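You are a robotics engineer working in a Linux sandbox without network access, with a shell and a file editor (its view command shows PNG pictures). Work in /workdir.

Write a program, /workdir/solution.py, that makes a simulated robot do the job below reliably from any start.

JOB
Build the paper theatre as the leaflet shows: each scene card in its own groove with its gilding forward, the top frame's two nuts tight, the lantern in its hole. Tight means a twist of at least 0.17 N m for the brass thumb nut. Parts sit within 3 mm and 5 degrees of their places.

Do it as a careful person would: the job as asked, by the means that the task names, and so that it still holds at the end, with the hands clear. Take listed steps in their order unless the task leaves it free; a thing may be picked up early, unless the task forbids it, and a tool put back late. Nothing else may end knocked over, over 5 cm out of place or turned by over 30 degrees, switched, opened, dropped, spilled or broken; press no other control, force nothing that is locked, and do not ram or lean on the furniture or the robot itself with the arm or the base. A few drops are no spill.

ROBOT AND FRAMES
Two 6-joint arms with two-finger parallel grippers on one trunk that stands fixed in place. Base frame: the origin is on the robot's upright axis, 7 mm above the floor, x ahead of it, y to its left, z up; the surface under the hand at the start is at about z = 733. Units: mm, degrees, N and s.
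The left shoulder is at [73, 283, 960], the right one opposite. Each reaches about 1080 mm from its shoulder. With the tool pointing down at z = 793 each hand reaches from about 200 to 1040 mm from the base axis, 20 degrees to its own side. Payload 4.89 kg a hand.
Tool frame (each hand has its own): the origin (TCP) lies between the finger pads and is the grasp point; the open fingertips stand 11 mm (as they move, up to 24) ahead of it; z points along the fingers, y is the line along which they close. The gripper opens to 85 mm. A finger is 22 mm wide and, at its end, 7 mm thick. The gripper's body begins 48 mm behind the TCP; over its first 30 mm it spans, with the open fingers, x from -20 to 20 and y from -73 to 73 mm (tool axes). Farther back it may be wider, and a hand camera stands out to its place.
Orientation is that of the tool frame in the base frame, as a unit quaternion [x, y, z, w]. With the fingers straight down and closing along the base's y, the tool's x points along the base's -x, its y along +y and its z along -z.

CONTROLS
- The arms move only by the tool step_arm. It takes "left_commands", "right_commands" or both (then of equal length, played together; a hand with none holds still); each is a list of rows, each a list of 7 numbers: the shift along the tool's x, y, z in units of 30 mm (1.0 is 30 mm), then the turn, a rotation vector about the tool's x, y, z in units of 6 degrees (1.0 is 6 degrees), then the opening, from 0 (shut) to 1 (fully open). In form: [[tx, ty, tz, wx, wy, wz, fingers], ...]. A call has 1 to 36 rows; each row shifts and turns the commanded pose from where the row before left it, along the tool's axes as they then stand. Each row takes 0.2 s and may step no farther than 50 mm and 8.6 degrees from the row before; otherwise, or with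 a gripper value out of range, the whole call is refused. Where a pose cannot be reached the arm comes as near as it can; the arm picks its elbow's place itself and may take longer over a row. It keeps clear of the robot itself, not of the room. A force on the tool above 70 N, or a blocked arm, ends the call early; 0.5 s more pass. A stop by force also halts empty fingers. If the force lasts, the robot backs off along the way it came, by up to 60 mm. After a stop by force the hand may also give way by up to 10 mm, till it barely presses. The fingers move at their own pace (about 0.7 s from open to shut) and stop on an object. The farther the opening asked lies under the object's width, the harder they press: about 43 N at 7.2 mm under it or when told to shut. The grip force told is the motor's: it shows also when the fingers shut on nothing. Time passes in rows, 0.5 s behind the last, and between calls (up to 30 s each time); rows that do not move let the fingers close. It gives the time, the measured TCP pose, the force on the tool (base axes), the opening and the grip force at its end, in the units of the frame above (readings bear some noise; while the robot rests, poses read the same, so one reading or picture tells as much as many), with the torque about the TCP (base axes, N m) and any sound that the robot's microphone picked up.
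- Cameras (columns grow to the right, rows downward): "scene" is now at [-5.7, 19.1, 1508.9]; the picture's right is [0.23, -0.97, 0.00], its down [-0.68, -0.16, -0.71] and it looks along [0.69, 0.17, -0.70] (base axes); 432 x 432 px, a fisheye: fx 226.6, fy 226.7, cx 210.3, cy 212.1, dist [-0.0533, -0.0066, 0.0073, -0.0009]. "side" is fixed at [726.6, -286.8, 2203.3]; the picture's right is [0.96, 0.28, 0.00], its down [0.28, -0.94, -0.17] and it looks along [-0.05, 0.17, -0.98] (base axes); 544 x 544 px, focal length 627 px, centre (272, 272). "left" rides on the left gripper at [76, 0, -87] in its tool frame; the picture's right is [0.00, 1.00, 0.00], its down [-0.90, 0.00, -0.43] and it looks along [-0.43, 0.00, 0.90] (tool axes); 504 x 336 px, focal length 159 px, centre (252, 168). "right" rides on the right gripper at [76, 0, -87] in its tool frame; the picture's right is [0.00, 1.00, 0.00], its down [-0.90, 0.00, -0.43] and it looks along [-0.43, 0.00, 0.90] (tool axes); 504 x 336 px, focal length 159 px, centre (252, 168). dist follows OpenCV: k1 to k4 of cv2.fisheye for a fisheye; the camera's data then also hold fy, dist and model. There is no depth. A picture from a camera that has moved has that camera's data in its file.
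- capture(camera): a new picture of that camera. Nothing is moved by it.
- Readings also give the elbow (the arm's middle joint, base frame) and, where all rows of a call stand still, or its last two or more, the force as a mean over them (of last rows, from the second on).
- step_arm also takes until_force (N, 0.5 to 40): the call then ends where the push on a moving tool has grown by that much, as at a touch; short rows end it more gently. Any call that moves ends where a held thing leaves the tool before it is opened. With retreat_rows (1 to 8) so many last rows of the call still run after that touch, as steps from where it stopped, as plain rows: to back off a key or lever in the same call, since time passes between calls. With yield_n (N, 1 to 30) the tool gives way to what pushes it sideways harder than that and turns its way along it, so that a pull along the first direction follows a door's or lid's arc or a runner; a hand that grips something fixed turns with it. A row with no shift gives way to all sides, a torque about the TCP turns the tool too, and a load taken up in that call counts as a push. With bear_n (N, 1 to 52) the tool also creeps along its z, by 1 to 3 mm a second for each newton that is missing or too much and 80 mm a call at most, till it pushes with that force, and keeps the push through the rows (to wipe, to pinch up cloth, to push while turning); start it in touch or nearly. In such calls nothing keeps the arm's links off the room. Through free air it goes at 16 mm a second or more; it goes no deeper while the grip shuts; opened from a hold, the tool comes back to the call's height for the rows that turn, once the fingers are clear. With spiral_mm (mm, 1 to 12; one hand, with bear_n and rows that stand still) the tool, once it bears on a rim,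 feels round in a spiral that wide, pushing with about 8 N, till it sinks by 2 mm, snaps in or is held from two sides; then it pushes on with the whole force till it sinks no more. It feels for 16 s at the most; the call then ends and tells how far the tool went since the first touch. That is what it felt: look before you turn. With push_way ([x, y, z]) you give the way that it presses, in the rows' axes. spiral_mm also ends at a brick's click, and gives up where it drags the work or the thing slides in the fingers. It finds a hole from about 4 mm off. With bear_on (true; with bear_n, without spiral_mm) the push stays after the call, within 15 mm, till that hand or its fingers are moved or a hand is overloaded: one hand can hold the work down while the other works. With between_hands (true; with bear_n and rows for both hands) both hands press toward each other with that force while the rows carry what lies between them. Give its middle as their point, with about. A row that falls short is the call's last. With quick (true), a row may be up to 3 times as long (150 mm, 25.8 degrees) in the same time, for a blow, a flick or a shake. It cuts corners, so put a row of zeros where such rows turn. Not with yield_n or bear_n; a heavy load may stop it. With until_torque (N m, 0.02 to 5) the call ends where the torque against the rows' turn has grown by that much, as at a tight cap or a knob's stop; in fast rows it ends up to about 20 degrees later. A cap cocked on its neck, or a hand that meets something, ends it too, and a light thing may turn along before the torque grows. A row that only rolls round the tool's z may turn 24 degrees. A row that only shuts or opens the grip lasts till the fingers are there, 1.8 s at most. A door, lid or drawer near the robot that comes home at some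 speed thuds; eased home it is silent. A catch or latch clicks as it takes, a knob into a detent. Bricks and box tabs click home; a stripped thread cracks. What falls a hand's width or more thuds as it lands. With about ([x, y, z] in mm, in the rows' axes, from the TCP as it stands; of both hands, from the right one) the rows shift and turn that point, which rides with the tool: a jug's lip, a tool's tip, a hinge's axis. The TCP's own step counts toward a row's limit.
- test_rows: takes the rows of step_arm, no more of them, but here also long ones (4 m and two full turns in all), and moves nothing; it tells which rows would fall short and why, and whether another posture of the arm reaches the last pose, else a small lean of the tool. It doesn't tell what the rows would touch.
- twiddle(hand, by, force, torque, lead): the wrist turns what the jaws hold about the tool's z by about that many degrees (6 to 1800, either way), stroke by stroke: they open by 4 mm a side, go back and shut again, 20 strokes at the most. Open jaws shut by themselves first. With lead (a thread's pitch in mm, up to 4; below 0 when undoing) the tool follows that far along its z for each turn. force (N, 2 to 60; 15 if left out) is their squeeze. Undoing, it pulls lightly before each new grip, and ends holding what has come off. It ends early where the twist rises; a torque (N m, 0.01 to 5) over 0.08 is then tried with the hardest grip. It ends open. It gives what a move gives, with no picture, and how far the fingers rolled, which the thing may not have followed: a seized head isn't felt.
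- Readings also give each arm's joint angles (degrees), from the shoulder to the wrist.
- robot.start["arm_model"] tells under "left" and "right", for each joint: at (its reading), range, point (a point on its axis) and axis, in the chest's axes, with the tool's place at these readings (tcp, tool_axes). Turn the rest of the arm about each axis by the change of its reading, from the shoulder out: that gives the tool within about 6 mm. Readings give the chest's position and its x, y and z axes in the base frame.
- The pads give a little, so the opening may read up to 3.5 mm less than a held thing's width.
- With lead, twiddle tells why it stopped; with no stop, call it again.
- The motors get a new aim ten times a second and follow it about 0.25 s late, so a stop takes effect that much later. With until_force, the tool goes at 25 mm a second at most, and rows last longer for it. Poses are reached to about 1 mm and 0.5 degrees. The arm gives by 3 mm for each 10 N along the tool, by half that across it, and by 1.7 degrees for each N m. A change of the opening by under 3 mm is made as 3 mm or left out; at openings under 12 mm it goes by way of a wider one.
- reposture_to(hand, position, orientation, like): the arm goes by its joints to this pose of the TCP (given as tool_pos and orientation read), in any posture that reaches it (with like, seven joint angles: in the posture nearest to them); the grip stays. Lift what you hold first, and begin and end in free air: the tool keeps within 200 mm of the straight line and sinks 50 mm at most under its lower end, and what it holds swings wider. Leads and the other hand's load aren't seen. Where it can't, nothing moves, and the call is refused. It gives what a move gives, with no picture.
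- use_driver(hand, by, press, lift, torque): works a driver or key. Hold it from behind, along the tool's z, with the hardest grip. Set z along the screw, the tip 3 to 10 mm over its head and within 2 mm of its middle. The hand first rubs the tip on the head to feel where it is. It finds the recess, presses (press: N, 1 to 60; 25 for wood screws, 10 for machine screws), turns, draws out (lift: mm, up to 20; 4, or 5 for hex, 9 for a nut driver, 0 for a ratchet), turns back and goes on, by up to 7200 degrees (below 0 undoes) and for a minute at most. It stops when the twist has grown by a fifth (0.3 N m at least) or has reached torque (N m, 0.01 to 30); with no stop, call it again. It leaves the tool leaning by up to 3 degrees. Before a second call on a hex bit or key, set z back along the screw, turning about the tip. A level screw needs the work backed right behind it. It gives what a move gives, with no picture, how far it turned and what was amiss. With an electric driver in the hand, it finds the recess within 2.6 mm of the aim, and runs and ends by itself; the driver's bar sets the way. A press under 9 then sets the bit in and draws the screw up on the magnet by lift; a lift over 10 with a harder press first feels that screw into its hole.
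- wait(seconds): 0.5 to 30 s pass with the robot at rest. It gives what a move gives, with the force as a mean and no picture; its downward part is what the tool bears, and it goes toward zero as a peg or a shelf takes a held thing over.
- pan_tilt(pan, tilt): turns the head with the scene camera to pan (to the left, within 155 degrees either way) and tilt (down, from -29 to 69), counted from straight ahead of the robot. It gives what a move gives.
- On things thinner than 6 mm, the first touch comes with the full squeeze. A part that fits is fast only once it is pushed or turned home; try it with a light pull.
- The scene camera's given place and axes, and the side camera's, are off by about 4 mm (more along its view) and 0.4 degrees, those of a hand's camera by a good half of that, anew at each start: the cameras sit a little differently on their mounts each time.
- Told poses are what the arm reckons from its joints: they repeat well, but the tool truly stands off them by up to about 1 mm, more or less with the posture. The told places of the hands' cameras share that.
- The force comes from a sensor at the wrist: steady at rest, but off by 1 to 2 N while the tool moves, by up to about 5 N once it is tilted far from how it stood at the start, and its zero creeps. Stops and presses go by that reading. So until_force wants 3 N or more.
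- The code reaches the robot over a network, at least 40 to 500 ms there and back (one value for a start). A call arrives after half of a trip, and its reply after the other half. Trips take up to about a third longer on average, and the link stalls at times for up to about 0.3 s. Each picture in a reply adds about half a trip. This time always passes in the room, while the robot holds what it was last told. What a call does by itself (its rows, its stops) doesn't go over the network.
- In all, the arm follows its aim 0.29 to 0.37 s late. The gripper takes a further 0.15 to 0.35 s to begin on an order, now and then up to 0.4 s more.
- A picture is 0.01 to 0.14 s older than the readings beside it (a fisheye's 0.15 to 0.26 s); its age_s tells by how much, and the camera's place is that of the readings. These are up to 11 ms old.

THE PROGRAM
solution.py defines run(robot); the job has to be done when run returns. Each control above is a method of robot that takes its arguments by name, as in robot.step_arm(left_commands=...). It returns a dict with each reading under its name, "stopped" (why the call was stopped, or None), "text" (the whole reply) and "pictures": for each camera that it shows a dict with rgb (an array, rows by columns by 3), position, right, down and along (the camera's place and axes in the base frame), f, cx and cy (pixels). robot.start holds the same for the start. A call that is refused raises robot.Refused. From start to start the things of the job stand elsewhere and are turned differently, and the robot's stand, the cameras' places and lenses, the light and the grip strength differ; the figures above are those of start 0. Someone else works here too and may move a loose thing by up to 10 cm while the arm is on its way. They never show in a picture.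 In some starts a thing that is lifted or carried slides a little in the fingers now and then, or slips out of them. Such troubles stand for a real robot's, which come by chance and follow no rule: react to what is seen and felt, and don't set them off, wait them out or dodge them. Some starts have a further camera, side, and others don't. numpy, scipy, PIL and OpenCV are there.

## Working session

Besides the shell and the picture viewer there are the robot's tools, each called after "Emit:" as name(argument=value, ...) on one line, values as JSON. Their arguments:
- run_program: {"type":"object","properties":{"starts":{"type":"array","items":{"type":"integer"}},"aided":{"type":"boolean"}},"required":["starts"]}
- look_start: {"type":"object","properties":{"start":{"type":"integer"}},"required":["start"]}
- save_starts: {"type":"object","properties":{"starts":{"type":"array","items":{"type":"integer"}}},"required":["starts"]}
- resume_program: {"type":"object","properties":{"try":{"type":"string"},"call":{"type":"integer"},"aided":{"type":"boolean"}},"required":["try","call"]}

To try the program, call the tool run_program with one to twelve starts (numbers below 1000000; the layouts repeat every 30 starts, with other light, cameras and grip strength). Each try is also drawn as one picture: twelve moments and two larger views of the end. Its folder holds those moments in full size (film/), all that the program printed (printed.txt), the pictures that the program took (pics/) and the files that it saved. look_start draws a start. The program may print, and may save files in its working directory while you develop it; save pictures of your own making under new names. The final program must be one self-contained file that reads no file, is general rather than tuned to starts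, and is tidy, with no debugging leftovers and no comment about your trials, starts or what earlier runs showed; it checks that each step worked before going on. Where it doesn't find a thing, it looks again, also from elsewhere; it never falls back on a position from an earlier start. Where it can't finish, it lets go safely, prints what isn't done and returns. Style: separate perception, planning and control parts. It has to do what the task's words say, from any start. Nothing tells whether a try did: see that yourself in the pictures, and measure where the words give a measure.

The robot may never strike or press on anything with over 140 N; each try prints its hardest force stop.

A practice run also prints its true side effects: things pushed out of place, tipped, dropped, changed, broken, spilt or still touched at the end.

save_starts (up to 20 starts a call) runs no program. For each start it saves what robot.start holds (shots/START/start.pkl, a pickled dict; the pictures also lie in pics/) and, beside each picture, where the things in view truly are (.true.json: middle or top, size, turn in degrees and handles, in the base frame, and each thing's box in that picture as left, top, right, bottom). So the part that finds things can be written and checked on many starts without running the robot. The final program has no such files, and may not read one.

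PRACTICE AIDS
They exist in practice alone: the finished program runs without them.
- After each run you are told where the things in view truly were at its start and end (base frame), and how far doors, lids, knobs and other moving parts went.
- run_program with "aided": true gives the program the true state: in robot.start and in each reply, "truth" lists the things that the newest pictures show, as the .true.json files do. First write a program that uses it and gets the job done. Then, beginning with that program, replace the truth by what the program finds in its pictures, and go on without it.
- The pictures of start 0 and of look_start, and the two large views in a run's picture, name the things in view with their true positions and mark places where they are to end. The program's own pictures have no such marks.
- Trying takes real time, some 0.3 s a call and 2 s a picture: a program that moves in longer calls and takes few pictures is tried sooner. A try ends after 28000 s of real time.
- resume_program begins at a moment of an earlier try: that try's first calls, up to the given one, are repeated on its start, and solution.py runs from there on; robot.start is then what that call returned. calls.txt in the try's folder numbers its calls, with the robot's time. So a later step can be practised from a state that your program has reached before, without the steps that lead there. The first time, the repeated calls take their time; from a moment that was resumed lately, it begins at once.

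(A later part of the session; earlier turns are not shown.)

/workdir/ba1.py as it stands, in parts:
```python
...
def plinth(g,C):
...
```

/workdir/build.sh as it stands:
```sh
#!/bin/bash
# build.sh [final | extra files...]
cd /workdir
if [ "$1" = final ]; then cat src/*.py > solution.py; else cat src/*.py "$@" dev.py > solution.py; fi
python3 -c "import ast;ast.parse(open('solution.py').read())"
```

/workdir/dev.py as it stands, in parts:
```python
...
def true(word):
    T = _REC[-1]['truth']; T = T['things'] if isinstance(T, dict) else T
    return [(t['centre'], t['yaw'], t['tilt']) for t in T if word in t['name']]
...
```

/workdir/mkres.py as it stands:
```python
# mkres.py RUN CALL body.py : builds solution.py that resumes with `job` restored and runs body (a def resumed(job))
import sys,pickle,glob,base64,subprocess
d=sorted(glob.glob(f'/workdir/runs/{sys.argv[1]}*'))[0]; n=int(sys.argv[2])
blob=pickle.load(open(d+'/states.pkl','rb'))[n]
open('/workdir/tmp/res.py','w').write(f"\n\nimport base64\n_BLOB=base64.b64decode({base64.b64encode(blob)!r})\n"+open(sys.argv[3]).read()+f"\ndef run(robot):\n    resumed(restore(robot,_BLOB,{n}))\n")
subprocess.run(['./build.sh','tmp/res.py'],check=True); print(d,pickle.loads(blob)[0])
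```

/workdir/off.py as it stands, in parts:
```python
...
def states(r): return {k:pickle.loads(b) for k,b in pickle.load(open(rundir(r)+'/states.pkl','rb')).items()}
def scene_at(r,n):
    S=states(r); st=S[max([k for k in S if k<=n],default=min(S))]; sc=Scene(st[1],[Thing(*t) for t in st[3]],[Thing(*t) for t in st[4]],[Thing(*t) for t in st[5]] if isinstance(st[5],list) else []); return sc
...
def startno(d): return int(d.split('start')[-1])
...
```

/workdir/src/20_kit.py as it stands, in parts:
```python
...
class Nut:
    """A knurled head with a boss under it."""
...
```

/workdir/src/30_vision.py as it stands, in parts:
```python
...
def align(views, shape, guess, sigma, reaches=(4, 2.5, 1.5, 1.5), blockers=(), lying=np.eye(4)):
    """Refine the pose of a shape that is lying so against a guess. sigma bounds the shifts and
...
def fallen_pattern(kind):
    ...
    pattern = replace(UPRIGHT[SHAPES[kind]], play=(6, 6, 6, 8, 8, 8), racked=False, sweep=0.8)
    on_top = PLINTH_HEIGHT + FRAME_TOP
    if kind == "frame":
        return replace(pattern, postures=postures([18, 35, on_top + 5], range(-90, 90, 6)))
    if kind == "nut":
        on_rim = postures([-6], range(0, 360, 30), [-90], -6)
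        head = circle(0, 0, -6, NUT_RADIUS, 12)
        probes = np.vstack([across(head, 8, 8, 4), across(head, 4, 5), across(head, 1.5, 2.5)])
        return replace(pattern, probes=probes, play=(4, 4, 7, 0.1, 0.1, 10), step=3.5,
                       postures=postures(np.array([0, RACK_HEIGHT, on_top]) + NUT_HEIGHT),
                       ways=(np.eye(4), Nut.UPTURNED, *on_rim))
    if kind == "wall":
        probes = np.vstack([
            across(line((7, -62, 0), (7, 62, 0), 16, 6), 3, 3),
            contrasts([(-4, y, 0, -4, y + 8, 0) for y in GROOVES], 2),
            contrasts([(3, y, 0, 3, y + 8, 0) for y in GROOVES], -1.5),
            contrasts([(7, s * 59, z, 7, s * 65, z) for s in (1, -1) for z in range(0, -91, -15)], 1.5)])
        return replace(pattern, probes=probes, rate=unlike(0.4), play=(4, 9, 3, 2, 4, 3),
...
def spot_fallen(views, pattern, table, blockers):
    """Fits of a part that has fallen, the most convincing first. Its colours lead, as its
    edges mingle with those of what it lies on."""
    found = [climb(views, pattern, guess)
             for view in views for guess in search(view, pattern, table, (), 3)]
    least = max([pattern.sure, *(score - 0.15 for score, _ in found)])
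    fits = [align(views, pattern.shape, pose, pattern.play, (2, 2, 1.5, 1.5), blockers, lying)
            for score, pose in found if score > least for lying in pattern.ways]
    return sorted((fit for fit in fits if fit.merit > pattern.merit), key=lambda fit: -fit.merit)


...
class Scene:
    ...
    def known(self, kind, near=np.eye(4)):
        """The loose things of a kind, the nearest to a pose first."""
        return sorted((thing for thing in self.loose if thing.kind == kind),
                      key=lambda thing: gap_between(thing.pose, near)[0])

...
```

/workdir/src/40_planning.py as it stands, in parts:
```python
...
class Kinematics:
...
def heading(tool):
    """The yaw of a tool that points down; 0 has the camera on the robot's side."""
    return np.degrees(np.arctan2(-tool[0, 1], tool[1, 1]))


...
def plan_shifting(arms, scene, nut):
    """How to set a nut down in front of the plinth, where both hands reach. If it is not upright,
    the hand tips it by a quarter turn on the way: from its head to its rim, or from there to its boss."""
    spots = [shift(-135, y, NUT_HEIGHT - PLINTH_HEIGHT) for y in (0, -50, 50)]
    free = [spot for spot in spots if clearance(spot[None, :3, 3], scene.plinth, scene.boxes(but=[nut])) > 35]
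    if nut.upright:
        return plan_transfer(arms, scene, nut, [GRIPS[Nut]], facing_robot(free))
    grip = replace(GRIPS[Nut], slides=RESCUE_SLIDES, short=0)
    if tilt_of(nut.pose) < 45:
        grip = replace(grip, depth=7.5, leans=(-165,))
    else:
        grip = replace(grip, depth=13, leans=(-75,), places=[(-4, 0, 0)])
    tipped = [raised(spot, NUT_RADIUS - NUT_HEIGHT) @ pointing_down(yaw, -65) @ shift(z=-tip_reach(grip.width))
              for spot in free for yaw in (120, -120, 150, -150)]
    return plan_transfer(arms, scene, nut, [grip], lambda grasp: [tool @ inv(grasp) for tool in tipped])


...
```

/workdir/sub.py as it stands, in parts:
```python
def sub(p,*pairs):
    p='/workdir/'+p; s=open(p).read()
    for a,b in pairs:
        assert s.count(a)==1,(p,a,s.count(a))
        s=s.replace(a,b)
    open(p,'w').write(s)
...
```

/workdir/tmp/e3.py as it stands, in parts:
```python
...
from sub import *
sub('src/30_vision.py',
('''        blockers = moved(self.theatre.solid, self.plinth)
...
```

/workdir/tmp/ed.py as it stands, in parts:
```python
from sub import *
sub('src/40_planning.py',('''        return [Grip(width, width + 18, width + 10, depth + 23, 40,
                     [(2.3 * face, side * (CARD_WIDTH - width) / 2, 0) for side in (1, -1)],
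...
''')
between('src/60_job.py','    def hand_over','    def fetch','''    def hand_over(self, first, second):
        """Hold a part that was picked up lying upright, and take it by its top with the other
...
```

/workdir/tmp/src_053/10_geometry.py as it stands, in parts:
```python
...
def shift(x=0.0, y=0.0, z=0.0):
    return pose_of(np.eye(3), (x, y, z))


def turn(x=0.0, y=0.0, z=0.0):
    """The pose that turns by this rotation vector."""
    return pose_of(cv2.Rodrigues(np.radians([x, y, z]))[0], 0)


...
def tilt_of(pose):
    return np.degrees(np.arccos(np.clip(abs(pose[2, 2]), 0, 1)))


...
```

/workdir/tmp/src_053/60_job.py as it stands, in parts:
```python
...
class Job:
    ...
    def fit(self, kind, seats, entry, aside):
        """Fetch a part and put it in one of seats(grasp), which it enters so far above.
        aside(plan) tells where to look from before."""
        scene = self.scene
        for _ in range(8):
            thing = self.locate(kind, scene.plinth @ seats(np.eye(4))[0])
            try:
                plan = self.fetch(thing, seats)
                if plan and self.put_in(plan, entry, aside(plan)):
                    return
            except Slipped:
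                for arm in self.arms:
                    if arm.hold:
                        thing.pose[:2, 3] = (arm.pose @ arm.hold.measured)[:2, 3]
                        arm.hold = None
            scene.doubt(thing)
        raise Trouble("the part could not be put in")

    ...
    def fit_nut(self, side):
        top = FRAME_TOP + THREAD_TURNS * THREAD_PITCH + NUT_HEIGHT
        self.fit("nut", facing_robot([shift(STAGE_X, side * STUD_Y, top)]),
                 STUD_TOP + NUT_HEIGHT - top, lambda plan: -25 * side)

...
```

```bash
cd /workdir && cat > tmp/e.py <<'EOF'
from sub import *
sub('src/30_vision.py',
('''play=(4, 4, 7, 0.1, 0.1, 10), step=3.5,
''','''play=(4, 4, 7, 0.1, 0.1, 10), step=3.5, sure=0.76, merit=50,
'''),
('''    fits = [align(views, pattern.shape, pose, pattern.play, (2, 2, 1.5, 1.5), blockers, lying)
            for score, pose in found if score > least for lying in pattern.ways]
''','''    fits = [max((align(views, pattern.shape, pose, pattern.play, (2, 2, 1.5, 1.5), blockers, lying)
                 for lying in pattern.ways), key=lambda fit: fit.merit * fit.support ** 2)
            for score, pose in found if score > least]
'''))
sub('src/60_job.py',('''        for _ in range(8):
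            thing = self.locate''','''        for _ in range(12):
            thing = self.locate'''))
EOF
PYTHONPATH=. python3 tmp/e.py; time ./py tmp/n5.py 027; grep -n STATE runs/053_start55/log.txt runs/053_start63/log.txt | grep nut
```

```text
033_start35 369 4s up [87.] | F 173 tilt 180 at [-85. 418. -10.]
033_start39 389 4s up [67.] | F 138 tilt 0 at [ 83. 248. -10.] true 0 err [-0.7 -0.7 -0.2]
033_start39 396 3s up [138.] | U 138 tilt 0 at [ 83. 248. -11.] true 0 err [-0.  -0.2 -0.8]
033_start39 404 4s up [141.] | U 141 tilt 0 at [ 83. 248. -10.] true 0 err [-0.7 -0.2 -0.4]
033_start41 306 5s up [109. 113.] | U 109 tilt 0 at [167. 302. -10.] true 0 err [-0.8 -0.2 -0.1] | U 113 tilt 0 at [ 26. 407. -11.] true 0 err [-0.4 -0.5 -1.5]
033_start41 316 5s up [113. 115.] | U 113 tilt 0 at [167. 302. -10.] true 0 err [-0.9 -0.2 -0. ] | U 115 tilt 0 at [ 26. 407. -12.] true 0 err [-0.4 -0.5 -1.7]
033_start41 326 5s up [107. 123.] | U 107 tilt 0 at [167. 302. -10.] true 0 err [-0.5 -0.2 -0.1] | U 123 tilt 0 at [ 26. 407. -12.] true 0 err [-0.4 -0.3 -2. ]
050_start36 316 3s up [94. 25.] | F 155 tilt 180 at [183.   6. -10.] true 180 err [ 0.1 -0.4  0.9] | U 25 tilt 0 at [ 73. 401. -11.] true 0 err [ 3.2 -6.1 -0.3]
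050_start36 362 3s up [0 0] | F 139 tilt 180 at [ 38. -69. 104.] true 180 err [ 0.2 -0.  -0.2]
050_start36 406 3s up [0 0] | F 113 tilt 180 at [25. -6. 93.] true 180 err [-0.1  0.6 -0.6]
050_start36 452 3s up [40.  0.] | F 118 tilt 0 at [ -40. -194.    7.] true 0 err [ 1.  -0.2 -1.5]
050_start36 497 3s up [0 0] | F 130 tilt 90 at [ 21. -70. 110.] true 90 err [-0.3  0.7 -0.3]
051_start36 316 3s up [88. 41.] | F 163 tilt 180 at [183.   6. -10.] true 180 err [ 0.1 -0.2  1. ] | U 41 tilt 0 at [ 73. 398. -11.] true 0 err [ 2.8 -9.  -0.6]
052_start41 335 3s up [110. 125.] | U 110 tilt 0 at [ 91. 121.  -9.] true 0 err [-0.8 -0.1  0.8] | U 125 tilt 0 at [ 26. 408. -11.] true 0 err [-0.3 -0.2 -1.1]
052_start41 374 3s up [118.] | U 118 tilt 0 at [ 49. 479. -11.] true 0 err [-0.1 -0.6 -0.7]
052_start52 343 3s up [126.] | U 126 tilt 0 at [181. 186. -11.] true 0 err [-0.5  0.4 -0.4]
053_start55 352 3s up [116.] | F 166 tilt 180 at [ 10. 490. -11.]
053_start56 333 4s up [129.  98.] | U 129 tilt 0 at [-32. 337. -12.] | U 98 tilt 0 at [137. 399. -10.]
053_start58 337 6s up [118. 141.] | U 118 tilt 0 at [-38. 340. -12.] | U 141 tilt 0 at [ 29. 439. -12.]
053_start61 357 4s up [99.] | U 99 tilt 0 at [-50. 123. -11.]
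053_start62 328 4s up [134.  96.] | U 134 tilt 0 at [-141.  109.  -11.] | U 96 tilt 0 at [-166.  326.  -10.]
053_start63 399 3s up [94.] | F 146 tilt 180 at [-138.  416.  -11.]
053_start63 414 3s up [80.] | F 128 tilt 180 at [-138.  400.  -11.]
runs/053_start55/log.txt:437:STATE 308 ('fit_nut', -1)
runs/053_start55/log.txt:488:STATE 339 ('fit_nut', 1)
runs/053_start55/log.txt:602:STATE 381 ('tighten_nuts',)
runs/053_start63/log.txt:561:STATE 362 ('fit_nut', -1)
runs/053_start63/log.txt:607:STATE 388 ('fit_nut', 1)
runs/053_start63/log.txt:957:STATE 453 ('tighten_nuts',)
real	0m48.270s
user	1m27.824s
sys	0m1.356s
```

```bash
cd /workdir && cat > exp/nut1.py <<'EOF'
def resumed(job):
    job.fit_nut(1); print(true('nut'))
EOF
python3 mkres.py 053_start55 339 exp/nut1.py
```

```text
/workdir/runs/053_start55 ('fit_nut', 1)
```

Emit:
resume_program(try="053_start55", call=349, aided=true)

```text
start 55: the program ran to its end; ended at 1150 s after 102 calls; force stops 0; side effects: none; picture: runs/054_start55/film.png
truly, at the start (base frame, mm): grooved wall middle [725.0, 130.0, 802.0], turned 179.0 degrees; grooved wall middle [674.0, -339.0, 802.0], turned 179.0 degrees; sky scene card middle [625.0, -338.0, 797.0], turned -91.0 degrees; hill scene card middle [637.0, 132.0, 797.0], turned -91.0 degrees; town scene card middle [557.0, 134.0, 797.0], turned -91.0 degrees; forest scene card middle [586.0, -337.0, 797.0], turned -91.0 degrees; fence scene card middle [676.0, 131.0, 797.0], turned -91.0 degrees; curtain scene card middle [547.0, -336.0, 797.0], turned -91.0 degrees; arch scene card middle [596.0, 133.0, 797.0], turned -91.0 degrees; top frame middle [825.0, -384.0, 754.0], turned -90.0 degrees; toy street lantern middle [613.0,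 -458.0, 788.0], turned -91.0 degrees; brass thumb nut middle [700.0, 349.0, 756.0], turned 170.0 degrees; brass thumb nut middle [561.0, 11.0, 756.0], turned 85.0 degrees; theatre plinth middle [682.0, -104.0, 813.0], turned -91.0 degrees
truly, at the end (base frame, mm): grooved wall middle [699.0, -36.0, 807.0], turned -91.0 degrees; grooved wall middle [696.0, -174.0, 807.0], turned 89.0 degrees; sky scene card middle [745.0, -106.0, 810.0], turned -91.0 degrees; hill scene card middle [729.0, -106.0, 810.0], turned -91.0 degrees; town scene card middle [713.0, -106.0, 810.0], turned -91.0 degrees; forest scene card middle [697.0, -106.0, 810.0], turned -91.0 degrees; fence scene card middle [681.0, -104.0, 810.0], turned -91.0 degrees; curtain scene card middle [665.0, -104.0, 810.0], turned -91.0 degrees; arch scene card middle [649.0, -103.0, 810.0], turned -91.0 degrees; top frame middle [696.0, -105.0, 860.0], turned 89.0 degrees; toy street lantern middle [613.0, -458.0, 788.0], turned -91.0 degrees; brass thumb nut middle [699.0, -17.0, 877.0], turned -107.0 degrees; brass thumb nut middle [695.0, -193.0, 877.0], turned 85.0 degrees; theatre plinth middle [681.0, -104.0, 813.0], turned -91.0 degrees; leaflet middle [1022.0, -114.0, 882.0], turned -94.0 degrees
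[([699.0, -17.0, 877.0], -107.0, 0), ([695.0, -193.0, 877.0], 85.0, 0)]
```

```bash
cd /workdir && cat cl.sh lg.sh; grep -E "^(PLAN|AIM|INHAND|GONE|MISSED|SLIP|TROUB|SETD|   fallen|   spot)|TOUCH|bear" runs/054_start55/log.txt | cut -c1-200; grep -o "F=\[[^]]*\]" runs/054_start55/log.txt | tr -d 'F=[]' | awk '{f=sqrt($1*$1+$2*$2+$3*$3); if(f>m)m=f} END{print m}'
```

```text
#!/bin/bash
# cl.sh RUN FROM TO : compact call log
awk -v a=$2 -v b=$3 '/^#/{n=substr($1,2)+0} n>=a&&n<=b' /workdir/runs/$1*/log.txt | grep -v '^   ' | sed -E "s/ +/ /g; s/M=\[[^]]*\]//; s/step_arm //; s/stopped in row//; s/\((right|left) hand\)//; s/t=[0-9.]+ //" | cut -c1-170
#!/bin/bash
# key lines of a run's log
grep -E "^(STATE|INJECTED|AIM|MISSED|GONE|PLAN|SETDOWN|TROUBLE|SLIPPED|SEATED|INHAND|FELT)|   fallen|   spot|thud" /workdir/runs/$1*/log.txt | grep -vE "injected|${2:-zzzz}" | sed -E 's/ +/ /g; s/(\.[0-9])[0-9]/\1/g; s/step_arm.*G=//' | cut -c1-170
PLAN nut [  9.27 454.73  -3.15   0.01  -0.02   0.11] left grasp [-0.    0.   14.26] pick -1.28 put -0.0 lean 0.0 3.49
GONE nut 342
   spot Nut [345, 347, 349] [700.85 384.7 ] 120;
   fallen Nut [345, 347, 349] [700.99 384.76 756.26] tilt 0 162; [700.97 384.77 756.17] tilt 0 162; [700.99 384.79 756.15] tilt 0 162;
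PLAN nut-FALLEN [  9.45 490.15 -17.47   9.98 179.69  -0.25] NONE
PLAN nut-FALLEN [  9.45 490.15 -17.47   9.98 179.69  -0.25] left grasp [  6.06  -1.62 -28.08] pick 7.25 put -120.0 lean 15.0 -4.03
AIM nut fallen [-0.09 -0.34  1.13] 180 180 brass thumb nut
INHAND Nut 361 [-0.45  0.68  0.26] TRUE nut off [-0.42 -0.51  0.65] tilt 179 est [ 0.1  -0.01  0.29]
SETDOWN
INHAND Nut 363 [-0.03  1.65  0.1 ] TRUE nut off [0.07 0.1  0.36] tilt 101 est [0.12 0.05 0.27]
#371 t=975.0 left step_arm n=15 {'until_force': 4} p=[ 530.2 -172.5  774. ] w=24.8 F=[ 0.6  2.2 -2. ] M=[ 0.27 -0.14 -0.18] G=26.0 stopped in row 15 (left hand): TOUCH 
#372 t=977.1 left step_arm n=5 {'bear_n': 5} p=[ 530.  -173.6  773.2] w=24.8 F=[-0.2  1.6  2.8] M=[ 0.36 -0.21 -0.2 ] G=25.7  
   spot Nut [378, 380, 382] [ 540.84 -155.77] 58; [ 546.3  -278.65] 36;
   fallen Nut [378, 380, 382] [ 540.23 -158.97  758.12] tilt 90 168; [ 540.23 -158.95  758.07] tilt 90 168; [ 540.24 -158.96  758.11] tilt 90 166;
PLAN nut-FALLEN [-134.88  -51.08   -8.61  -89.15  -53.84  -88.87] NONE
PLAN nut-FALLEN [-134.88  -51.08   -8.61  -89.15  -53.84  -88.87] right grasp [19.43  0.    3.9 ] pick -118.94 put -120.0 lean 75.0 -5.82
AIM nut fallen [-1.08 -0.39 -0.78] 90 90 brass thumb nut
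INHAND Nut 391 [0.61 0.46 1.38] TRUE nut off [ 0.63  0.51 -0.56] tilt 90 est [ 0.82 -0.03 -1.14]
SETDOWN
INHAND Nut 393 [0.49 1.07 1.14] TRUE nut off [0.56 0.63 0.11] tilt 10 est [ 0.96 -0.03 -1.28]
#401 t=1055.8 right step_arm n=18 {'until_force': 4} p=[535.3 -72.  772.6] w=24.8 F=[ 1.3 -4.  -2.6] M=[ 0.55 -0.17  0.41] G=26.1 stopped in row 17 (right hand): TOUCH 
#402 t=1057.9 right step_arm n=5 {'bear_n': 5} p=[534.8 -72.1 771.9] w=24.8 F=[ 0.9 -3.5  3.1] M=[ 0.61 -0.26  0.33] G=25.8  
   spot Nut [408, 410, 412] [544.1  -58.64] 112;
   fallen Nut [408, 410, 412] [544.09 -58.61 755.24] tilt 0 114; [544.03 -58.65 755.47] tilt 0 112; [544.03 -58.65 755.48] tilt 0 112;
PLAN nut [-136.67   43.11   -4.38   -0.     -0.      0.  ] right grasp [-0.    0.   14.26] pick -1.39 put -0.0 lean 0.0 3.49
AIM nut  [-1.02  0.2  -0.39] 0 0 brass thumb nut
INHAND Nut 424 [-0.   -0.01 -0.  ] TRUE nut off [-0.96  0.26 -0.79] tilt 0 est [ 0.04  0.   -0.84]
INHAND Nut 426 [ 0.01 -0.   -0.  ] TRUE nut off [-0.6   0.6  -0.69] tilt 0 est [ 0.06  0.01 -1.12]
INHAND Nut 428 [ 0.02 -0.    0.  ] TRUE nut off [-0.62  0.48 -0.79] tilt 0 est [ 0.04  0.08 -1.12]
#435 t=1139.0 right step_arm n=14 {'until_force': 4} p=[698.1 -17.2 897.4] w=24.8 F=[ 1.8 -0.3 -2.4] M=[0.05 0.02 0.01] G=25.8 stopped in row 14 (right hand): TOUCH 
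#436 t=1140.5 right step_arm n=6 {'until_force': 4} p=[698.1 -17.2 897.4] w=24.8 F=[ 0.8 -0.3 -0.9] M=[ 0.05  0.01 -0.01] G=26.0 stopped in row 3 (right hand): TOUCH 
#437 t=1142.6 right step_arm n=5 {'bear_n': 5} p=[698.  -17.2 897.4] w=24.8 F=[1.  1.5 4.9] M=[ 0.04  0.01 -0.01] G=25.7  
5.22111
```

View /workdir/runs/054_start55/film.png

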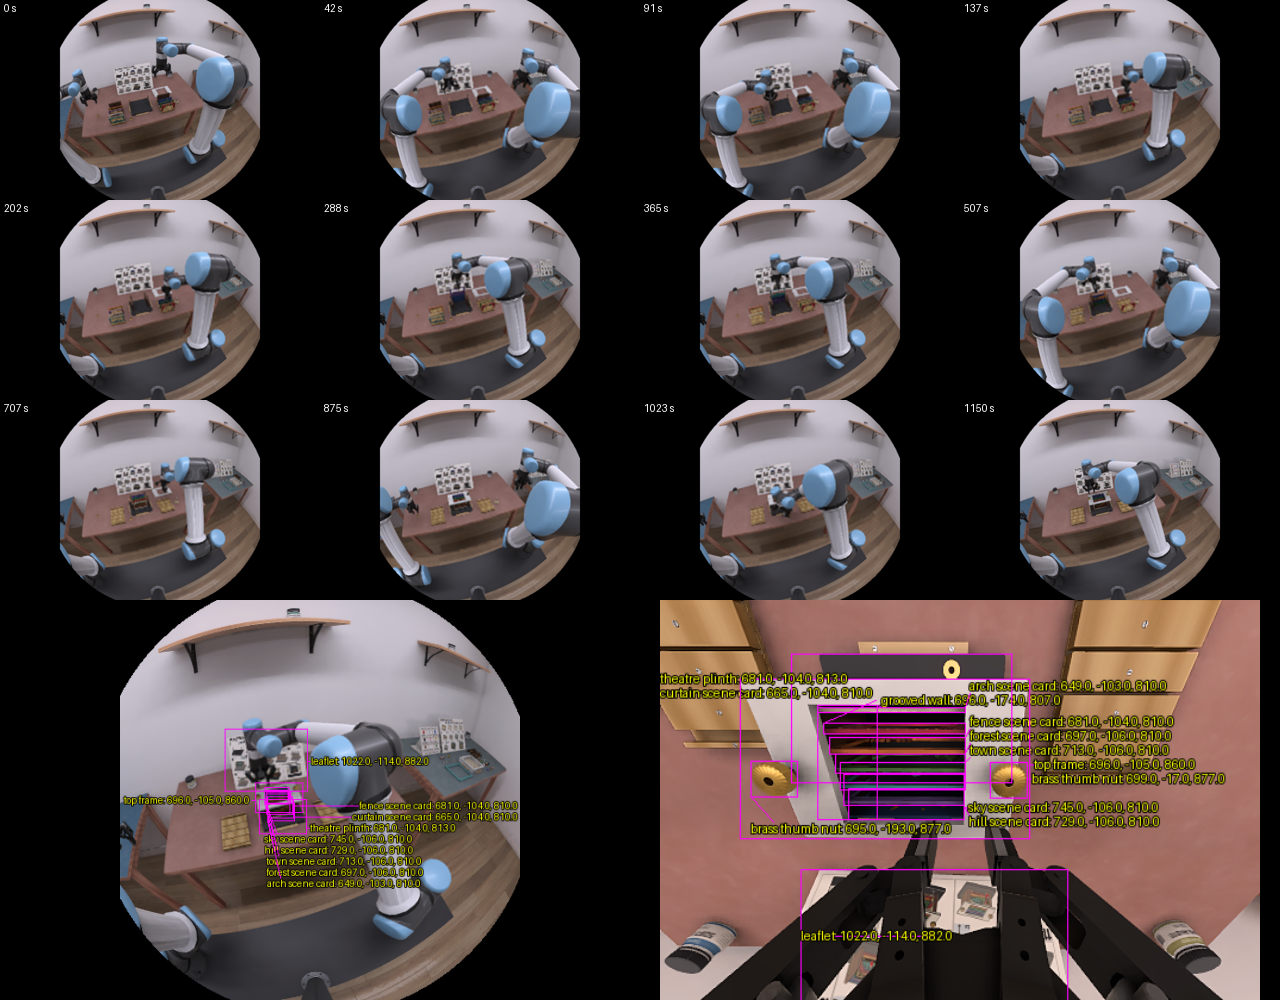

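```bash
cd /workdir && cat > tmp/e.py <<'EOF'
from sub import *
sub('src/40_planning.py',('leans=(-75,), places','leans=(-75, -90), places'),('for yaw in (120, -120, 150, -150)]','for yaw in (115, -115)]'))
EOF
PYTHONPATH=. python3 tmp/e.py; cat >> off.py <<'EOF'
class FakeArm:
    def __init__(s,start,side): s.side=side; s.sign=1 if side=='left' else -1; s.kinematics=Kinematics(start,side)
def arms_of(r):
    st=next(iter(states(r).values()))[-1]; return [FakeArm(st,h) for h in ('right','left')]
EOF
cat > tmp/n7.py <<'EOF'
from off import *
from multiprocessing import Pool
import time
def one(r):
    S=states(r); ks=[k for k in S if S[k][0]==('fit_nut',-1)]
    if not ks: return ''
    sc=scene_at(r,ks[0]); arms=arms_of(r); o=r; rng=np.random.default_rng(startno(r))
    for nut in sc.known('nut'):
        home=nut.pose; nut.pose=shift(*rng.uniform(-1,1,2)*[5,25],0)@home@Nut.UPTURNED; nut.fallen=(1,); t0=time.time()
        p=plan_shifting(arms,sc,nut)
        if not p: o+=f' | NO1 {np.round((inv(sc.plinth)@nut.pose)[:2,3])}'; nut.pose=home; continue
        o+=f' | {p.arm.side[0]} {heading(nut.pose@p.grasp):.0f}>{heading(p.seat@p.grasp):.0f} y{p.seat[1,3]:.0f} {p.merit:.1f}'
        nut.pose=sc.plinth@shift(*p.seat[:2,3],-6)@turn(z=heading(p.seat@p.grasp))@turn(y=-90)
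        p=plan_shifting(arms,sc,nut)
        o+=' NO2' if not p else f', {p.arm.side[0]} {heading(nut.pose@p.grasp):.0f}>{heading(p.seat@p.grasp):.0f} y{p.seat[1,3]:.0f} tilt {tilt_of(p.seat):.0f} {p.merit:.1f} {time.time()-t0:.0f}s'
        nut.pose=home; nut.fallen=()
    return o
if __name__=='__main__':
    for x in Pool(2).map(one,[os.path.basename(d) for g in ('033','052','053') for d in sorted(glob.glob(f'/workdir/runs/{g}*'))]): print(x)
EOF
time ./py tmp/n7.py
```

```text
033_start34 | l 5>-115 y4 -4.0, r -110>-115 y47 tilt 25 -4.1 5s | l -100>-115 y4 -4.4, r -110>-115 y47 tilt 25 -4.1 2s
033_start35 | l -2>115 y-4 -3.7, l 114>115 y3 tilt 25 -4.0 4s | l -2>115 y-4 -3.7, l 114>115 y3 tilt 25 -4.0 4s
033_start36 | l 5>-115 y4 -3.8, l -110>-115 y-3 tilt 25 -4.0 4s | l -70>-115 y4 -3.9, l -110>-115 y-3 tilt 25 -4.0 2s
033_start37 | r -5>115 y-4 -4.0, r 110>115 y3 tilt 25 -4.3 2s | l -5>115 y-54 -6.8, r 110>115 y-47 tilt 25 -6.7 2s
033_start38 | l 1>-115 y4 -4.1, l -114>-115 y-3 tilt 25 -4.3 3s | l 1>-115 y4 -3.8, l -114>-115 y-3 tilt 25 -4.3 3s
033_start39 | l -6>-115 y54 -4.1, r -121>115 y3 tilt 25 -4.4 3s
033_start40 | l 1>115 y-4 -3.9, l 116>115 y3 tilt 25 -4.1 5s | l 1>115 y-4 -3.8, l 116>115 y3 tilt 25 -4.1 4s
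033_start41 | l -6>-115 y54 -4.3, r -121>-115 y47 tilt 25 -4.0 5s | l -6>-115 y54 -4.1, r -121>-115 y47 tilt 25 -4.0 5s


033_start44 | r -6>-115 y54 -4.0, r -121>-115 y47 tilt 25 -4.2 3s | l -6>115 y-54 -5.5, r 109>115 y-47 tilt 25 -5.7 2s
052_start33 | l -1>-115 y4 -4.0, r -116>-115 y-3 tilt 25 -4.2 4s | l 74>-115 y4 -4.2, r -116>-115 y-3 tilt 25 -4.2 2s
052_start41 | l -6>-115 y54 -4.2, r -121>-115 y47 tilt 25 -4.0 5s | l -6>-115 y54 -4.1, r -121>-115 y47 tilt 25 -4.0 5s
052_start42 | l -6>-115 y4 -4.0, r -121>115 y3 tilt 25 -4.4 3s | l -6>-115 y4 -4.0, r -121>115 y3 tilt 25 -4.4 4s
052_start43 | l -1>-115 y4 -3.9, l -116>-115 y-3 tilt 25 -4.2 2s | l -1>-115 y4 -3.9, l -116>-115 y-3 tilt 25 -4.2 3s
052_start45 | r -4>-115 y4 -4.0, r -119>-115 y-3 tilt 25 -4.1 3s | l -4>115 y-4 -4.2, r 111>-115 y-3 tilt 25 -4.0 4s
052_start46 | l 0>115 y-4 -4.0, r 115>-115 y-3 tilt 25 -4.2 4s | l -105>-115 y4 -4.8, r -115>-115 y-3 tilt 25 -4.2 3s
052_start47 | l 7>115 y-4 -4.2, r 122>-115 y-3 tilt 25 -4.2 4s | l 7>115 y-4 -4.1, r 122>-115 y-3 tilt 25 -4.2 4s
052_start48 | l -57>-115 y4 -4.1, r -112>-115 y-3 tilt 25 -4.1 2s | l -102>-115 y4 -4.2, r -112>-115 y-3 tilt 25 -4.1 3s
052_start49 | l -89>115 y-4 -4.3, l 116>115 y3 tilt 25 -4.1 1s | l -14>115 y-4 -3.9, l 116>115 y3 tilt 25 -4.1 3s

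052_start51 | l -5>115 y-4 -4.1, r 110>-115 y-3 tilt 25 -3.9 4s | l -5>115 y-4 -4.1, r 110>-115 y-3 tilt 25 -3.9 5s
052_start52 | r -6>115 y-4 -4.0, r 109>115 y3 tilt 25 -4.3 2s | l -6>-115 y4 -4.1, l -121>-115 y-3 tilt 25 -4.4 2s
053_start53 | l -6>-115 y4 -4.1, r -121>115 y3 tilt 25 -4.3 3s | l 54>-115 y4 -4.4, r -121>115 y-47 tilt 25 -4.4 2s
053_start54 | r 3>-115 y4 -3.7, r -112>-115 y-3 tilt 25 -3.9 3s | l 3>115 y-54 -4.3, r 118>115 y-47 tilt 25 -4.6 2s
053_start55 | r -76>-115 y54 -4.2, r -116>-115 y47 tilt 25 -4.2 1s | l -1>-115 y4 -3.9, r -116>-115 y47 tilt 25 -4.2 4s
053_start56 | l -84>115 y-4 -5.5, r 121>-115 y-3 tilt 25 -4.2 1s | l 6>115 y-4 -4.0, r 121>-115 y-3 tilt 25 -4.2 4s
053_start57 | l 0>-115 y4 -3.9, l -115>-115 y-3 tilt 25 -4.2 2s | l 0>-115 y-46 -5.8, r -115>115 y-47 tilt 25 -5.9 2s
053_start58 | l 7>-115 y4 -4.2, r -108>-115 y-3 tilt 25 -3.6 4s | l 7>-115 y4 -4.2, r -108>-115 y-3 tilt 25 -3.6 4s
053_start59 | r 2>-115 y54 -4.5, r -113>-115 y47 tilt 25 -3.8 1s | l 2>-115 y54 -4.0, r -113>-115 y47 tilt 25 -3.8 4s
053_start60 | l 5>-115 y4 -3.9, l -110>-115 y-3 tilt 25 -4.1 4s | l 5>-115 y4 -3.9, l -110>-115 y-3 tilt 25 -4.1 2s
053_start61 | l 64>115 y-4 -4.0, l 119>115 y3 tilt 25 -4.1 4s | l 4>115 y-4 -3.8, l 119>115 y3 tilt 25 -4.1 4s
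053_start62 | l -26>115 y-54 -5.8, r 119>115 y-47 tilt 25 -5.9 1s | r 4>-115 y54 -3.7, r -111>-115 y47 tilt 25 -3.9 2s
053_start63 | l -1>-115 y4 -4.0, r -116>-115 y-3 tilt 25 -4.2 4s | l -1>-115 y4 -4.1, r -116>-115 y-3 tilt 25 -4.2 4s
053_start64 | l 5>-115 y4 -3.9, r -110>-115 y47 tilt 25 -4.1 4s | l -115>-115 y4 -4.1, r -110>-115 y47 tilt 25 -4.1 2s
real	1m46.440s
user	3m17.938s
sys	0m0.120s
```

```bash
cd /workdir && grep STATE runs/050_start36/log.txt; cat > exp/nut2.py <<'EOF'
def resumed(job):
    job.fit_nut(-1); print(true('nut'))
EOF
python3 mkres.py 050_start36 403 exp/nut2.py
```

```text
STATE 312 ('fit_nut', -1)
STATE 359 ('fit_nut', -1)
STATE 403 ('fit_nut', -1)
STATE 449 ('fit_nut', -1)
STATE 494 ('fit_nut', -1)
/workdir/runs/050_start36 ('fit_nut', -1)
```

Emit:
resume_program(try="050_start36", call=403, aided=true)

```text
start 36: the program ran to its end; ended at 996 s after 97 calls; force stops 0; side effects: none; picture: runs/055_start36/film.png
truly, at the start (base frame, mm): grooved wall middle [607.0, 175.0, 801.0], turned -175.0 degrees; grooved wall middle [608.0, -297.0, 801.0], turned -175.0 degrees; sky scene card middle [559.0, -301.0, 796.0], turned -85.0 degrees; hill scene card middle [519.0, 167.0, 796.0], turned -85.0 degrees; town scene card middle [440.0, 160.0, 796.0], turned -85.0 degrees; forest scene card middle [520.0, -305.0, 796.0], turned -85.0 degrees; fence scene card middle [558.0, 170.0, 796.0], turned -85.0 degrees; curtain scene card middle [482.0, -308.0, 796.0], turned -85.0 degrees; arch scene card middle [478.0, 163.0, 796.0], turned -85.0 degrees; top frame middle [722.0, -293.0, 752.0], turned -76.0 degrees; toy street lantern middle [561.0, -422.0, 787.0], turned -85.0 degrees; brass thumb nut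 middle [625.0, 350.0, 755.0], turned -24.0 degrees; brass thumb nut middle [756.0, -9.0, 755.0], turned -42.0 degrees; theatre plinth middle [590.0, -63.0, 812.0], turned -85.0 degrees; leaflet middle [923.0, -11.0, 881.0], turned -78.0 degrees; fibre paste jar lid middle [953.0, 491.0, 810.0], turned -81.0 degrees
truly, at the end (base frame, mm): grooved wall middle [600.0, 7.0, 806.0], turned -85.0 degrees; grooved wall middle [612.0, -131.0, 806.0], turned 95.0 degrees; sky scene card middle [653.0, -59.0, 809.0], turned -85.0 degrees; hill scene card middle [637.0, -59.0, 809.0], turned -85.0 degrees; town scene card middle [621.0, -60.0, 809.0], turned -85.0 degrees; forest scene card middle [606.0, -62.0, 809.0], turned -85.0 degrees; fence scene card middle [590.0, -63.0, 809.0], turned -85.0 degrees; curtain scene card middle [574.0, -65.0, 809.0], turned -85.0 degrees; arch scene card middle [559.0, -67.0, 809.0], turned -85.0 degrees; top frame middle [606.0, -62.0, 859.0], turned 95.0 degrees; toy street lantern middle [561.0, -422.0, 787.0], turned -85.0 degrees; brass thumb nut middle [625.0, 350.0, 755.0], turned -24.0 degrees; brass thumb nut middle [614.0, -150.0, 876.0], turned -9.0 degrees; theatre plinth middle [590.0, -63.0, 812.0], turned -85.0 degrees; leaflet middle [923.0, -11.0, 881.0], turned -78.0 degrees
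[([625.0, 350.0, 755.0], -24.0, 0), ([614.0, -150.0, 876.0], -9.0, 0)]
```

```bash
cd /workdir && ./lg.sh 055 'spot'; python3 mkres.py 050_start36 494 exp/nut2.py
```

```text
STATE 403 ('fit_nut', -1)
 fallen Nut [406, 408, 410] [615.6 -66.6 858.9] tilt 0 109; [615.7 -66.6 858.8] tilt 0 97; [613.2 -66.6 860.8] tilt 90 86;
PLAN nut-FALLEN [ 24.5 -5.9 86.5 -3.8 179.8 -0.0] NONE
PLAN nut-FALLEN [ 24.5 -5.9 86.5 -3.8 179.8 -0.0] left grasp [ 5.4 3.1 -28.0] pick -22.4 put -115.0 lean 15.0 -3.9
AIM nut fallen [-0.4 -0. 1.1] 180 180 brass thumb nut
INHAND Nut 421 [ 0.2 1.7 -0.2 ] TRUE nut off [0.5 0.5 1.3] tilt 180 est [ 0.2 -0.0 0.4]
SETDOWN
INHAND Nut 423 [ 0.4 1.9 -0.2] TRUE nut off [ 0.3 -0.6 1.4] tilt 102 est [ 0.2 -0. 0.2]
 fallen Nut [438, 440, 442] [453.4 -80.8 761.4] tilt 90 161; [453.4 -80.8 761.6] tilt 90 159; [453.4 -80.8 761.4] tilt 90 159;
PLAN nut-FALLEN [-135.7 0.8 -3.9 -84.2 -58.2 -84.4] NONE
PLAN nut-FALLEN [-135.7 0.8 -3.9 -84.2 -58.2 -84.4] left grasp [20.2 0. -2. ] pick -105.7 put -115.0 lean 90.0 -3.9
AIM nut fallen [ 0.3 -0.2 0.7] 90 90 brass thumb nut
INHAND Nut 453 [ 0.1 -0.7 0.1] TRUE nut off [-0.3 -0.0 1.8 ] tilt 91 est [0.2 0.0 0.0]
SETDOWN
INHAND Nut 455 [ 0.1 0.5 -0.1] TRUE nut off [-0.4 -0.4 1.6] tilt 25 est [-0.0 0.0 0.3]
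 fallen Nut [470, 472, 474] [452.2 -84.3 754.0] tilt 0 118; [452.2 -84.3 753.9] tilt 0 116; [452.2 -84.3 754.0] tilt 0 114;
PLAN nut [-139.5 -9.1 -4.5 -0. -0. 0. ] left grasp [-0. 0. 14.2] pick 5.0 put -0.0 lean 0.0 3.4
AIM nut [ 1.3 -0.9 -0.7] 0 0 brass thumb nut
INHAND Nut 483 [-0.0 -0.0 0. ] TRUE nut off [ 1.1 1.0 -1.2] tilt 0 est [ 0.0 -0.0 -0.3]
INHAND Nut 485 [ 0.0 -0.0 -0. ] TRUE nut off [ 0.7 0.9 -0.4] tilt 0 est [ 0.1 0. -0.3 ]
INHAND Nut 487 [ 0.0 -0.0 -0. ] TRUE nut off [ 1.1 0.4 -1.2] tilt 0 est [ 0.1 0.0 -0.4]
SEATED nut [ 0.0 0.2 0.2 -0.0 -0.0 -0. ]
/workdir/runs/050_start36 ('fit_nut', -1)
```

Emit:
resume_program(try="050_start36", call=494, aided=true)

```text
start 36: the program ran to its end; ended at 1088 s after 78 calls; force stops 0; side effects: none; picture: runs/056_start36/film.png
truly, at the start (base frame, mm): grooved wall middle [607.0, 175.0, 801.0], turned -175.0 degrees; grooved wall middle [608.0, -297.0, 801.0], turned -175.0 degrees; sky scene card middle [559.0, -301.0, 796.0], turned -85.0 degrees; hill scene card middle [519.0, 167.0, 796.0], turned -85.0 degrees; town scene card middle [440.0, 160.0, 796.0], turned -85.0 degrees; forest scene card middle [520.0, -305.0, 796.0], turned -85.0 degrees; fence scene card middle [558.0, 170.0, 796.0], turned -85.0 degrees; curtain scene card middle [482.0, -308.0, 796.0], turned -85.0 degrees; arch scene card middle [478.0, 163.0, 796.0], turned -85.0 degrees; top frame middle [722.0, -293.0, 752.0], turned -76.0 degrees; toy street lantern middle [561.0, -422.0, 787.0], turned -85.0 degrees; brass thumb nut middle [625.0, 350.0, 755.0], turned -24.0 degrees; brass thumb nut middle [756.0, -9.0, 755.0], turned -42.0 degrees; theatre plinth middle [590.0, -63.0, 812.0], turned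 -85.0 degrees; leaflet middle [923.0, -11.0, 881.0], turned -78.0 degrees; fibre paste jar lid middle [953.0, 491.0, 810.0], turned -81.0 degrees
truly, at the end (base frame, mm): grooved wall middle [599.0, 8.0, 806.0], turned -85.0 degrees; grooved wall middle [611.0, -130.0, 806.0], turned 95.0 degrees; sky scene card middle [652.0, -57.0, 809.0], turned -85.0 degrees; hill scene card middle [636.0, -58.0, 809.0], turned -85.0 degrees; town scene card middle [620.0, -59.0, 809.0], turned -85.0 degrees; forest scene card middle [605.0, -61.0, 809.0], turned -85.0 degrees; fence scene card middle [589.0, -62.0, 809.0], turned -85.0 degrees; curtain scene card middle [573.0, -64.0, 809.0], turned -85.0 degrees; arch scene card middle [557.0, -66.0, 809.0], turned -85.0 degrees; top frame middle [604.0, -61.0, 858.0], turned 95.0 degrees; toy street lantern middle [561.0, -422.0, 787.0], turned -85.0 degrees; brass thumb nut middle [625.0, 350.0, 755.0], turned -24.0 degrees; brass thumb nut middle [613.0, -149.0, 876.0], turned -11.0 degrees; theatre plinth middle [589.0, -62.0, 812.0], turned -85.0 degrees; leaflet middle [923.0, -11.0, 881.0], turned -78.0 degrees
[([625.0, 350.0, 755.0], -24.0, 0), ([613.0, -149.0, 876.0], -11.0, 0)]
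```

```bash
cd /workdir && ./lg.sh 056 'spot'; ./cl.sh 053_start63 56 100 | cut -c1-150
```

```text
STATE 494 ('fit_nut', -1)
 fallen Nut [497, 499, 501] [ 615.8 -131.1 875.3] tilt 90 138; [ 615.8 -131.1 875.2 ] tilt 90 130; [ 616.2 -127.2 875.5] tilt 90 87;
PLAN nut-FALLEN [ 22.4 -62.8 110.0 -79.4 -61.8 -79.6] NONE
PLAN nut-FALLEN [ 22.4 -62.8 110.0 -79.4 -61.8 -79.6] left grasp [19.4 0. 3.9 ] pick -99.3 put -115.0 lean 75.0 -4.1
AIM nut fallen [-0.1 0.2 0.4 ] 90 90 brass thumb nut
INHAND Nut 511 [ 0.3 0.0 -0.0] TRUE nut off [ 0. -0.3 1.3] tilt 90 est [ 0.4 0.1 -0.3]
SETDOWN
INHAND Nut 513 [ 0.2 1.1 -0.8] TRUE nut off [ 0.1 -0.3 1.6] tilt 10 est [ 0.2 0.2 -0.0]
 fallen Nut [528, 530, 532] [451.5 -80.0 754.3] tilt 0 122; [451.5 -80.1 754.3] tilt 0 120; [451.5 -80.0 754.3] tilt 0 120;
PLAN nut [-138.5 -4.9 -4.4 -0. 0. 0. ] left grasp [-0. 0. 14.2] pick 4.8 put -0.0 lean 0.0 3.4
AIM nut [ 0.5 -0.6 -0.6] 0 0 brass thumb nut
INHAND Nut 541 [-0. -0.0 -0. ] TRUE nut off [ 1.1 0.0 -0.1] tilt 0 est [ 0.1 -0.0 -0.5]
INHAND Nut 543 [-0. -0.0 -0. ] TRUE nut off [0.5 0.2 0.1] tilt 1 est [ 0.1 -0.0 -0.4]
INHAND Nut 545 [-0.0 -0.0 -0. ] TRUE nut off [ 1.1 -0.0 -0.0] tilt 1 est [ 0.1 -0.0 -0.4]
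INHAND Nut 555 [-0.0 -0.0 -0. ] TRUE nut off [ 0.2 0.2 -0.1] tilt 0 est [ 0.1 -0.0 -0.4]
INHAND Nut 557 [-0.0 -0.0 -0. ] TRUE nut off [ 0.0 1.1 -0.7] tilt 1 est [ 0.1 -0.0 -0.5 ]
SEATED nut [ 0.7 -0.0 0.4 -0.0 0.0 0. ]
#56 right n=17 p=[643.5 -82. 978.6] w=14.1 F=[-0.1 -0.5 -1.3]  G=34.0 
INHAND Wall 57 [ 0.14 2.38 -0.07] 
#58 right n=13 p=[ 643.9 -105.5 853.6] w=14.1 F=[-0.6 -0.2 -1.1]  G=33.9 
LINEUP [ 643.88 -105.39 832.88]
#60 right n=4 p=[ 644. -105.8 848.7] w=14.1 F=[-0.3 -0.1 -1.1]  G=33.8 
#61 right n=4 p=[ 643.1 -104.9 848.4] w=14.1 F=[-0.4 0. -1.2]  G=33.3 
#62 right n=4 p=[ 644.2 -105.8 849.1] w=14.1 F=[-0.7 0.2 -1.3]  G=33.5 
#63 right n=4 p=[ 643.8 -104.7 848.6] w=14.1 F=[-0.6 -0.1 -1.1]  G=33.9 
#64 right n=4 p=[ 643.9 -106. 849. ] w=14.1 F=[-0.3 0. -1.5]  G=33.9 
#65 right n=4 p=[ 643.8 -105.2 848.7] w=14.1 F=[-0.6 0.2 -1.1]  G=34.3 
#66 right n=14 {'until_force': 4} p=[ 643.9 -105.3 840. ] w=14.1 F=[-1.1 -0.4 -1.2]  G=33.2  12 : TOUCH 
#67 right n=5 {'bear_n': 5} p=[ 643.8 -105.2 839.6] w=14.1 F=[-4.4 -0.8 3.9]  G=33.9 
#68 right n=9 p=[645.7 -80.2 977.1] w=14.1 F=[-0.5 -0.4 -1.5]  G=34.0 
INHAND Wall 69 [ 0.17 2.26 -0.09] 
#70 right n=13 p=[ 643.8 -105.6 853.5] w=14.1 F=[-0.5 -0.4 -1.7]  G=33.8 
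LINEUP [ 644.21 -105.78 832.65]
#72 right n=4 p=[ 643.7 -105.5 848.7] w=14.1 F=[-0.3 -0.1 -1.3]  G=33.6 
#73 right n=4 p=[ 644.8 -105.5 848.9] w=14.1 F=[-0.4 -0.1 -1.6]  G=34.0 
#74 right n=4 p=[ 644. -106.4 848.6] w=14.1 F=[-0.6 -0.4 -1.5]  G=33.8 
#75 right n=4 p=[ 644.1 -105.4 848.1] w=14.1 F=[-0.7 -0.4 -1.2]  G=33.7 
#76 right n=4 p=[ 644.2 -105.8 848.8] w=14.1 F=[-0.6 -0.5 -1.1]  G=33.3 
#77 right n=4 p=[ 644. -105.9 849.1] w=14.1 F=[ 0.1 0.1 -1.4]  G=33.8 
#78 right n=15 {'until_force': 4} p=[ 644.2 -105.7 839.8] w=14.1 F=[-0.6 0.2 -0.5]  G=34.1  12 : TOUCH 
#79 right n=5 {'bear_n': 5} p=[ 644.2 -105.6 839.2] w=14.1 F=[-5.1 -0.9 4.7]  G=34.0 
#80 right n=9 p=[646.1 -81.1 977.3] w=14.1 F=[-0.7 -0.5 -1.6]  G=33.9 
INHAND Wall 81 [ 0.18 0.66 -0.08] 
#82 right n=13 p=[ 644.4 -105.8 853.5] w=14.1 F=[-0.6 -0.1 -1.2]  G=33.8 
LINEUP [ 645.06 -105.83 832.54]
#84 right n=4 p=[ 646.7 -105.9 848.4] w=14.1 F=[-0.6 -0.2 -1.6]  G=34.4 
#85 right n=4 p=[ 645.5 -105.5 850.2] w=14.1 F=[-1.3 -0.1 1.9]  G=34.4 
#86 right n=4 p=[ 645.7 -105.9 846.8] w=14.1 F=[-0.5 -0.3 -1.6]  G=34.2 
#87 right n=4 p=[ 645.7 -105.9 848.9] w=14.1 F=[-0.7 -0.9 -0.5]  G=33.3 
#88 right n=4 p=[ 645.7 -105.7 849.9] w=14.1 F=[-1.9 -0.4 2.2]  G=33.7 
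#89 right n=4 p=[ 645.9 -105.5 847.1] w=14.1 F=[-0.1 0.2 -1.4]  G=33.8 
#90 right n=13 {'until_force': 4} p=[ 646.1 -105.5 843. ] w=14.1 F=[-0.1 -0.4 0.8]  G=33.7  7 : TOUCH 
#91 right n=5 {'bear_n': 5} p=[ 645.8 -105.4 842.7] w=14.1 F=[-1.8 -0.7 3.4]  G=34.0 
#92 right n=9 p=[646.3 -80.9 976.6] w=14.1 F=[-0.2 -1.1 -1.2]  G=33.4 
INHAND Wall 93 [ 0.17 5.63 -0.05] 
#94 right n=13 p=[ 643.4 -105.3 852.8] w=14.1 F=[-0.3 -0.2 -1.1]  G=33.7 
LINEUP [ 643.78 -105.87 832.85]
#96 right n=4 p=[ 642. -105. 848.1] w=14.1 F=[-0.5 -0.3 -1.2]  G=33.8 
#97 right n=4 p=[ 643.9 -106.4 849.8] w=14.1 F=[-0.4 0. -1.5]  G=33.8 
#98 right n=4 p=[ 643.1 -106.2 848.7] w=14.1 F=[-0.2 -0.1 -1.3]  G=34.1 
#99 right n=4 p=[ 643.2 -105.1 848.6] w=14.1 F=[-0.1 -1. -1.2]  G=34.0 
#100 right n=4 p=[ 643.1 -106.3 848.9] w=14.1 F=[ 0. -0.2 -1.6]  G=33.4 
```

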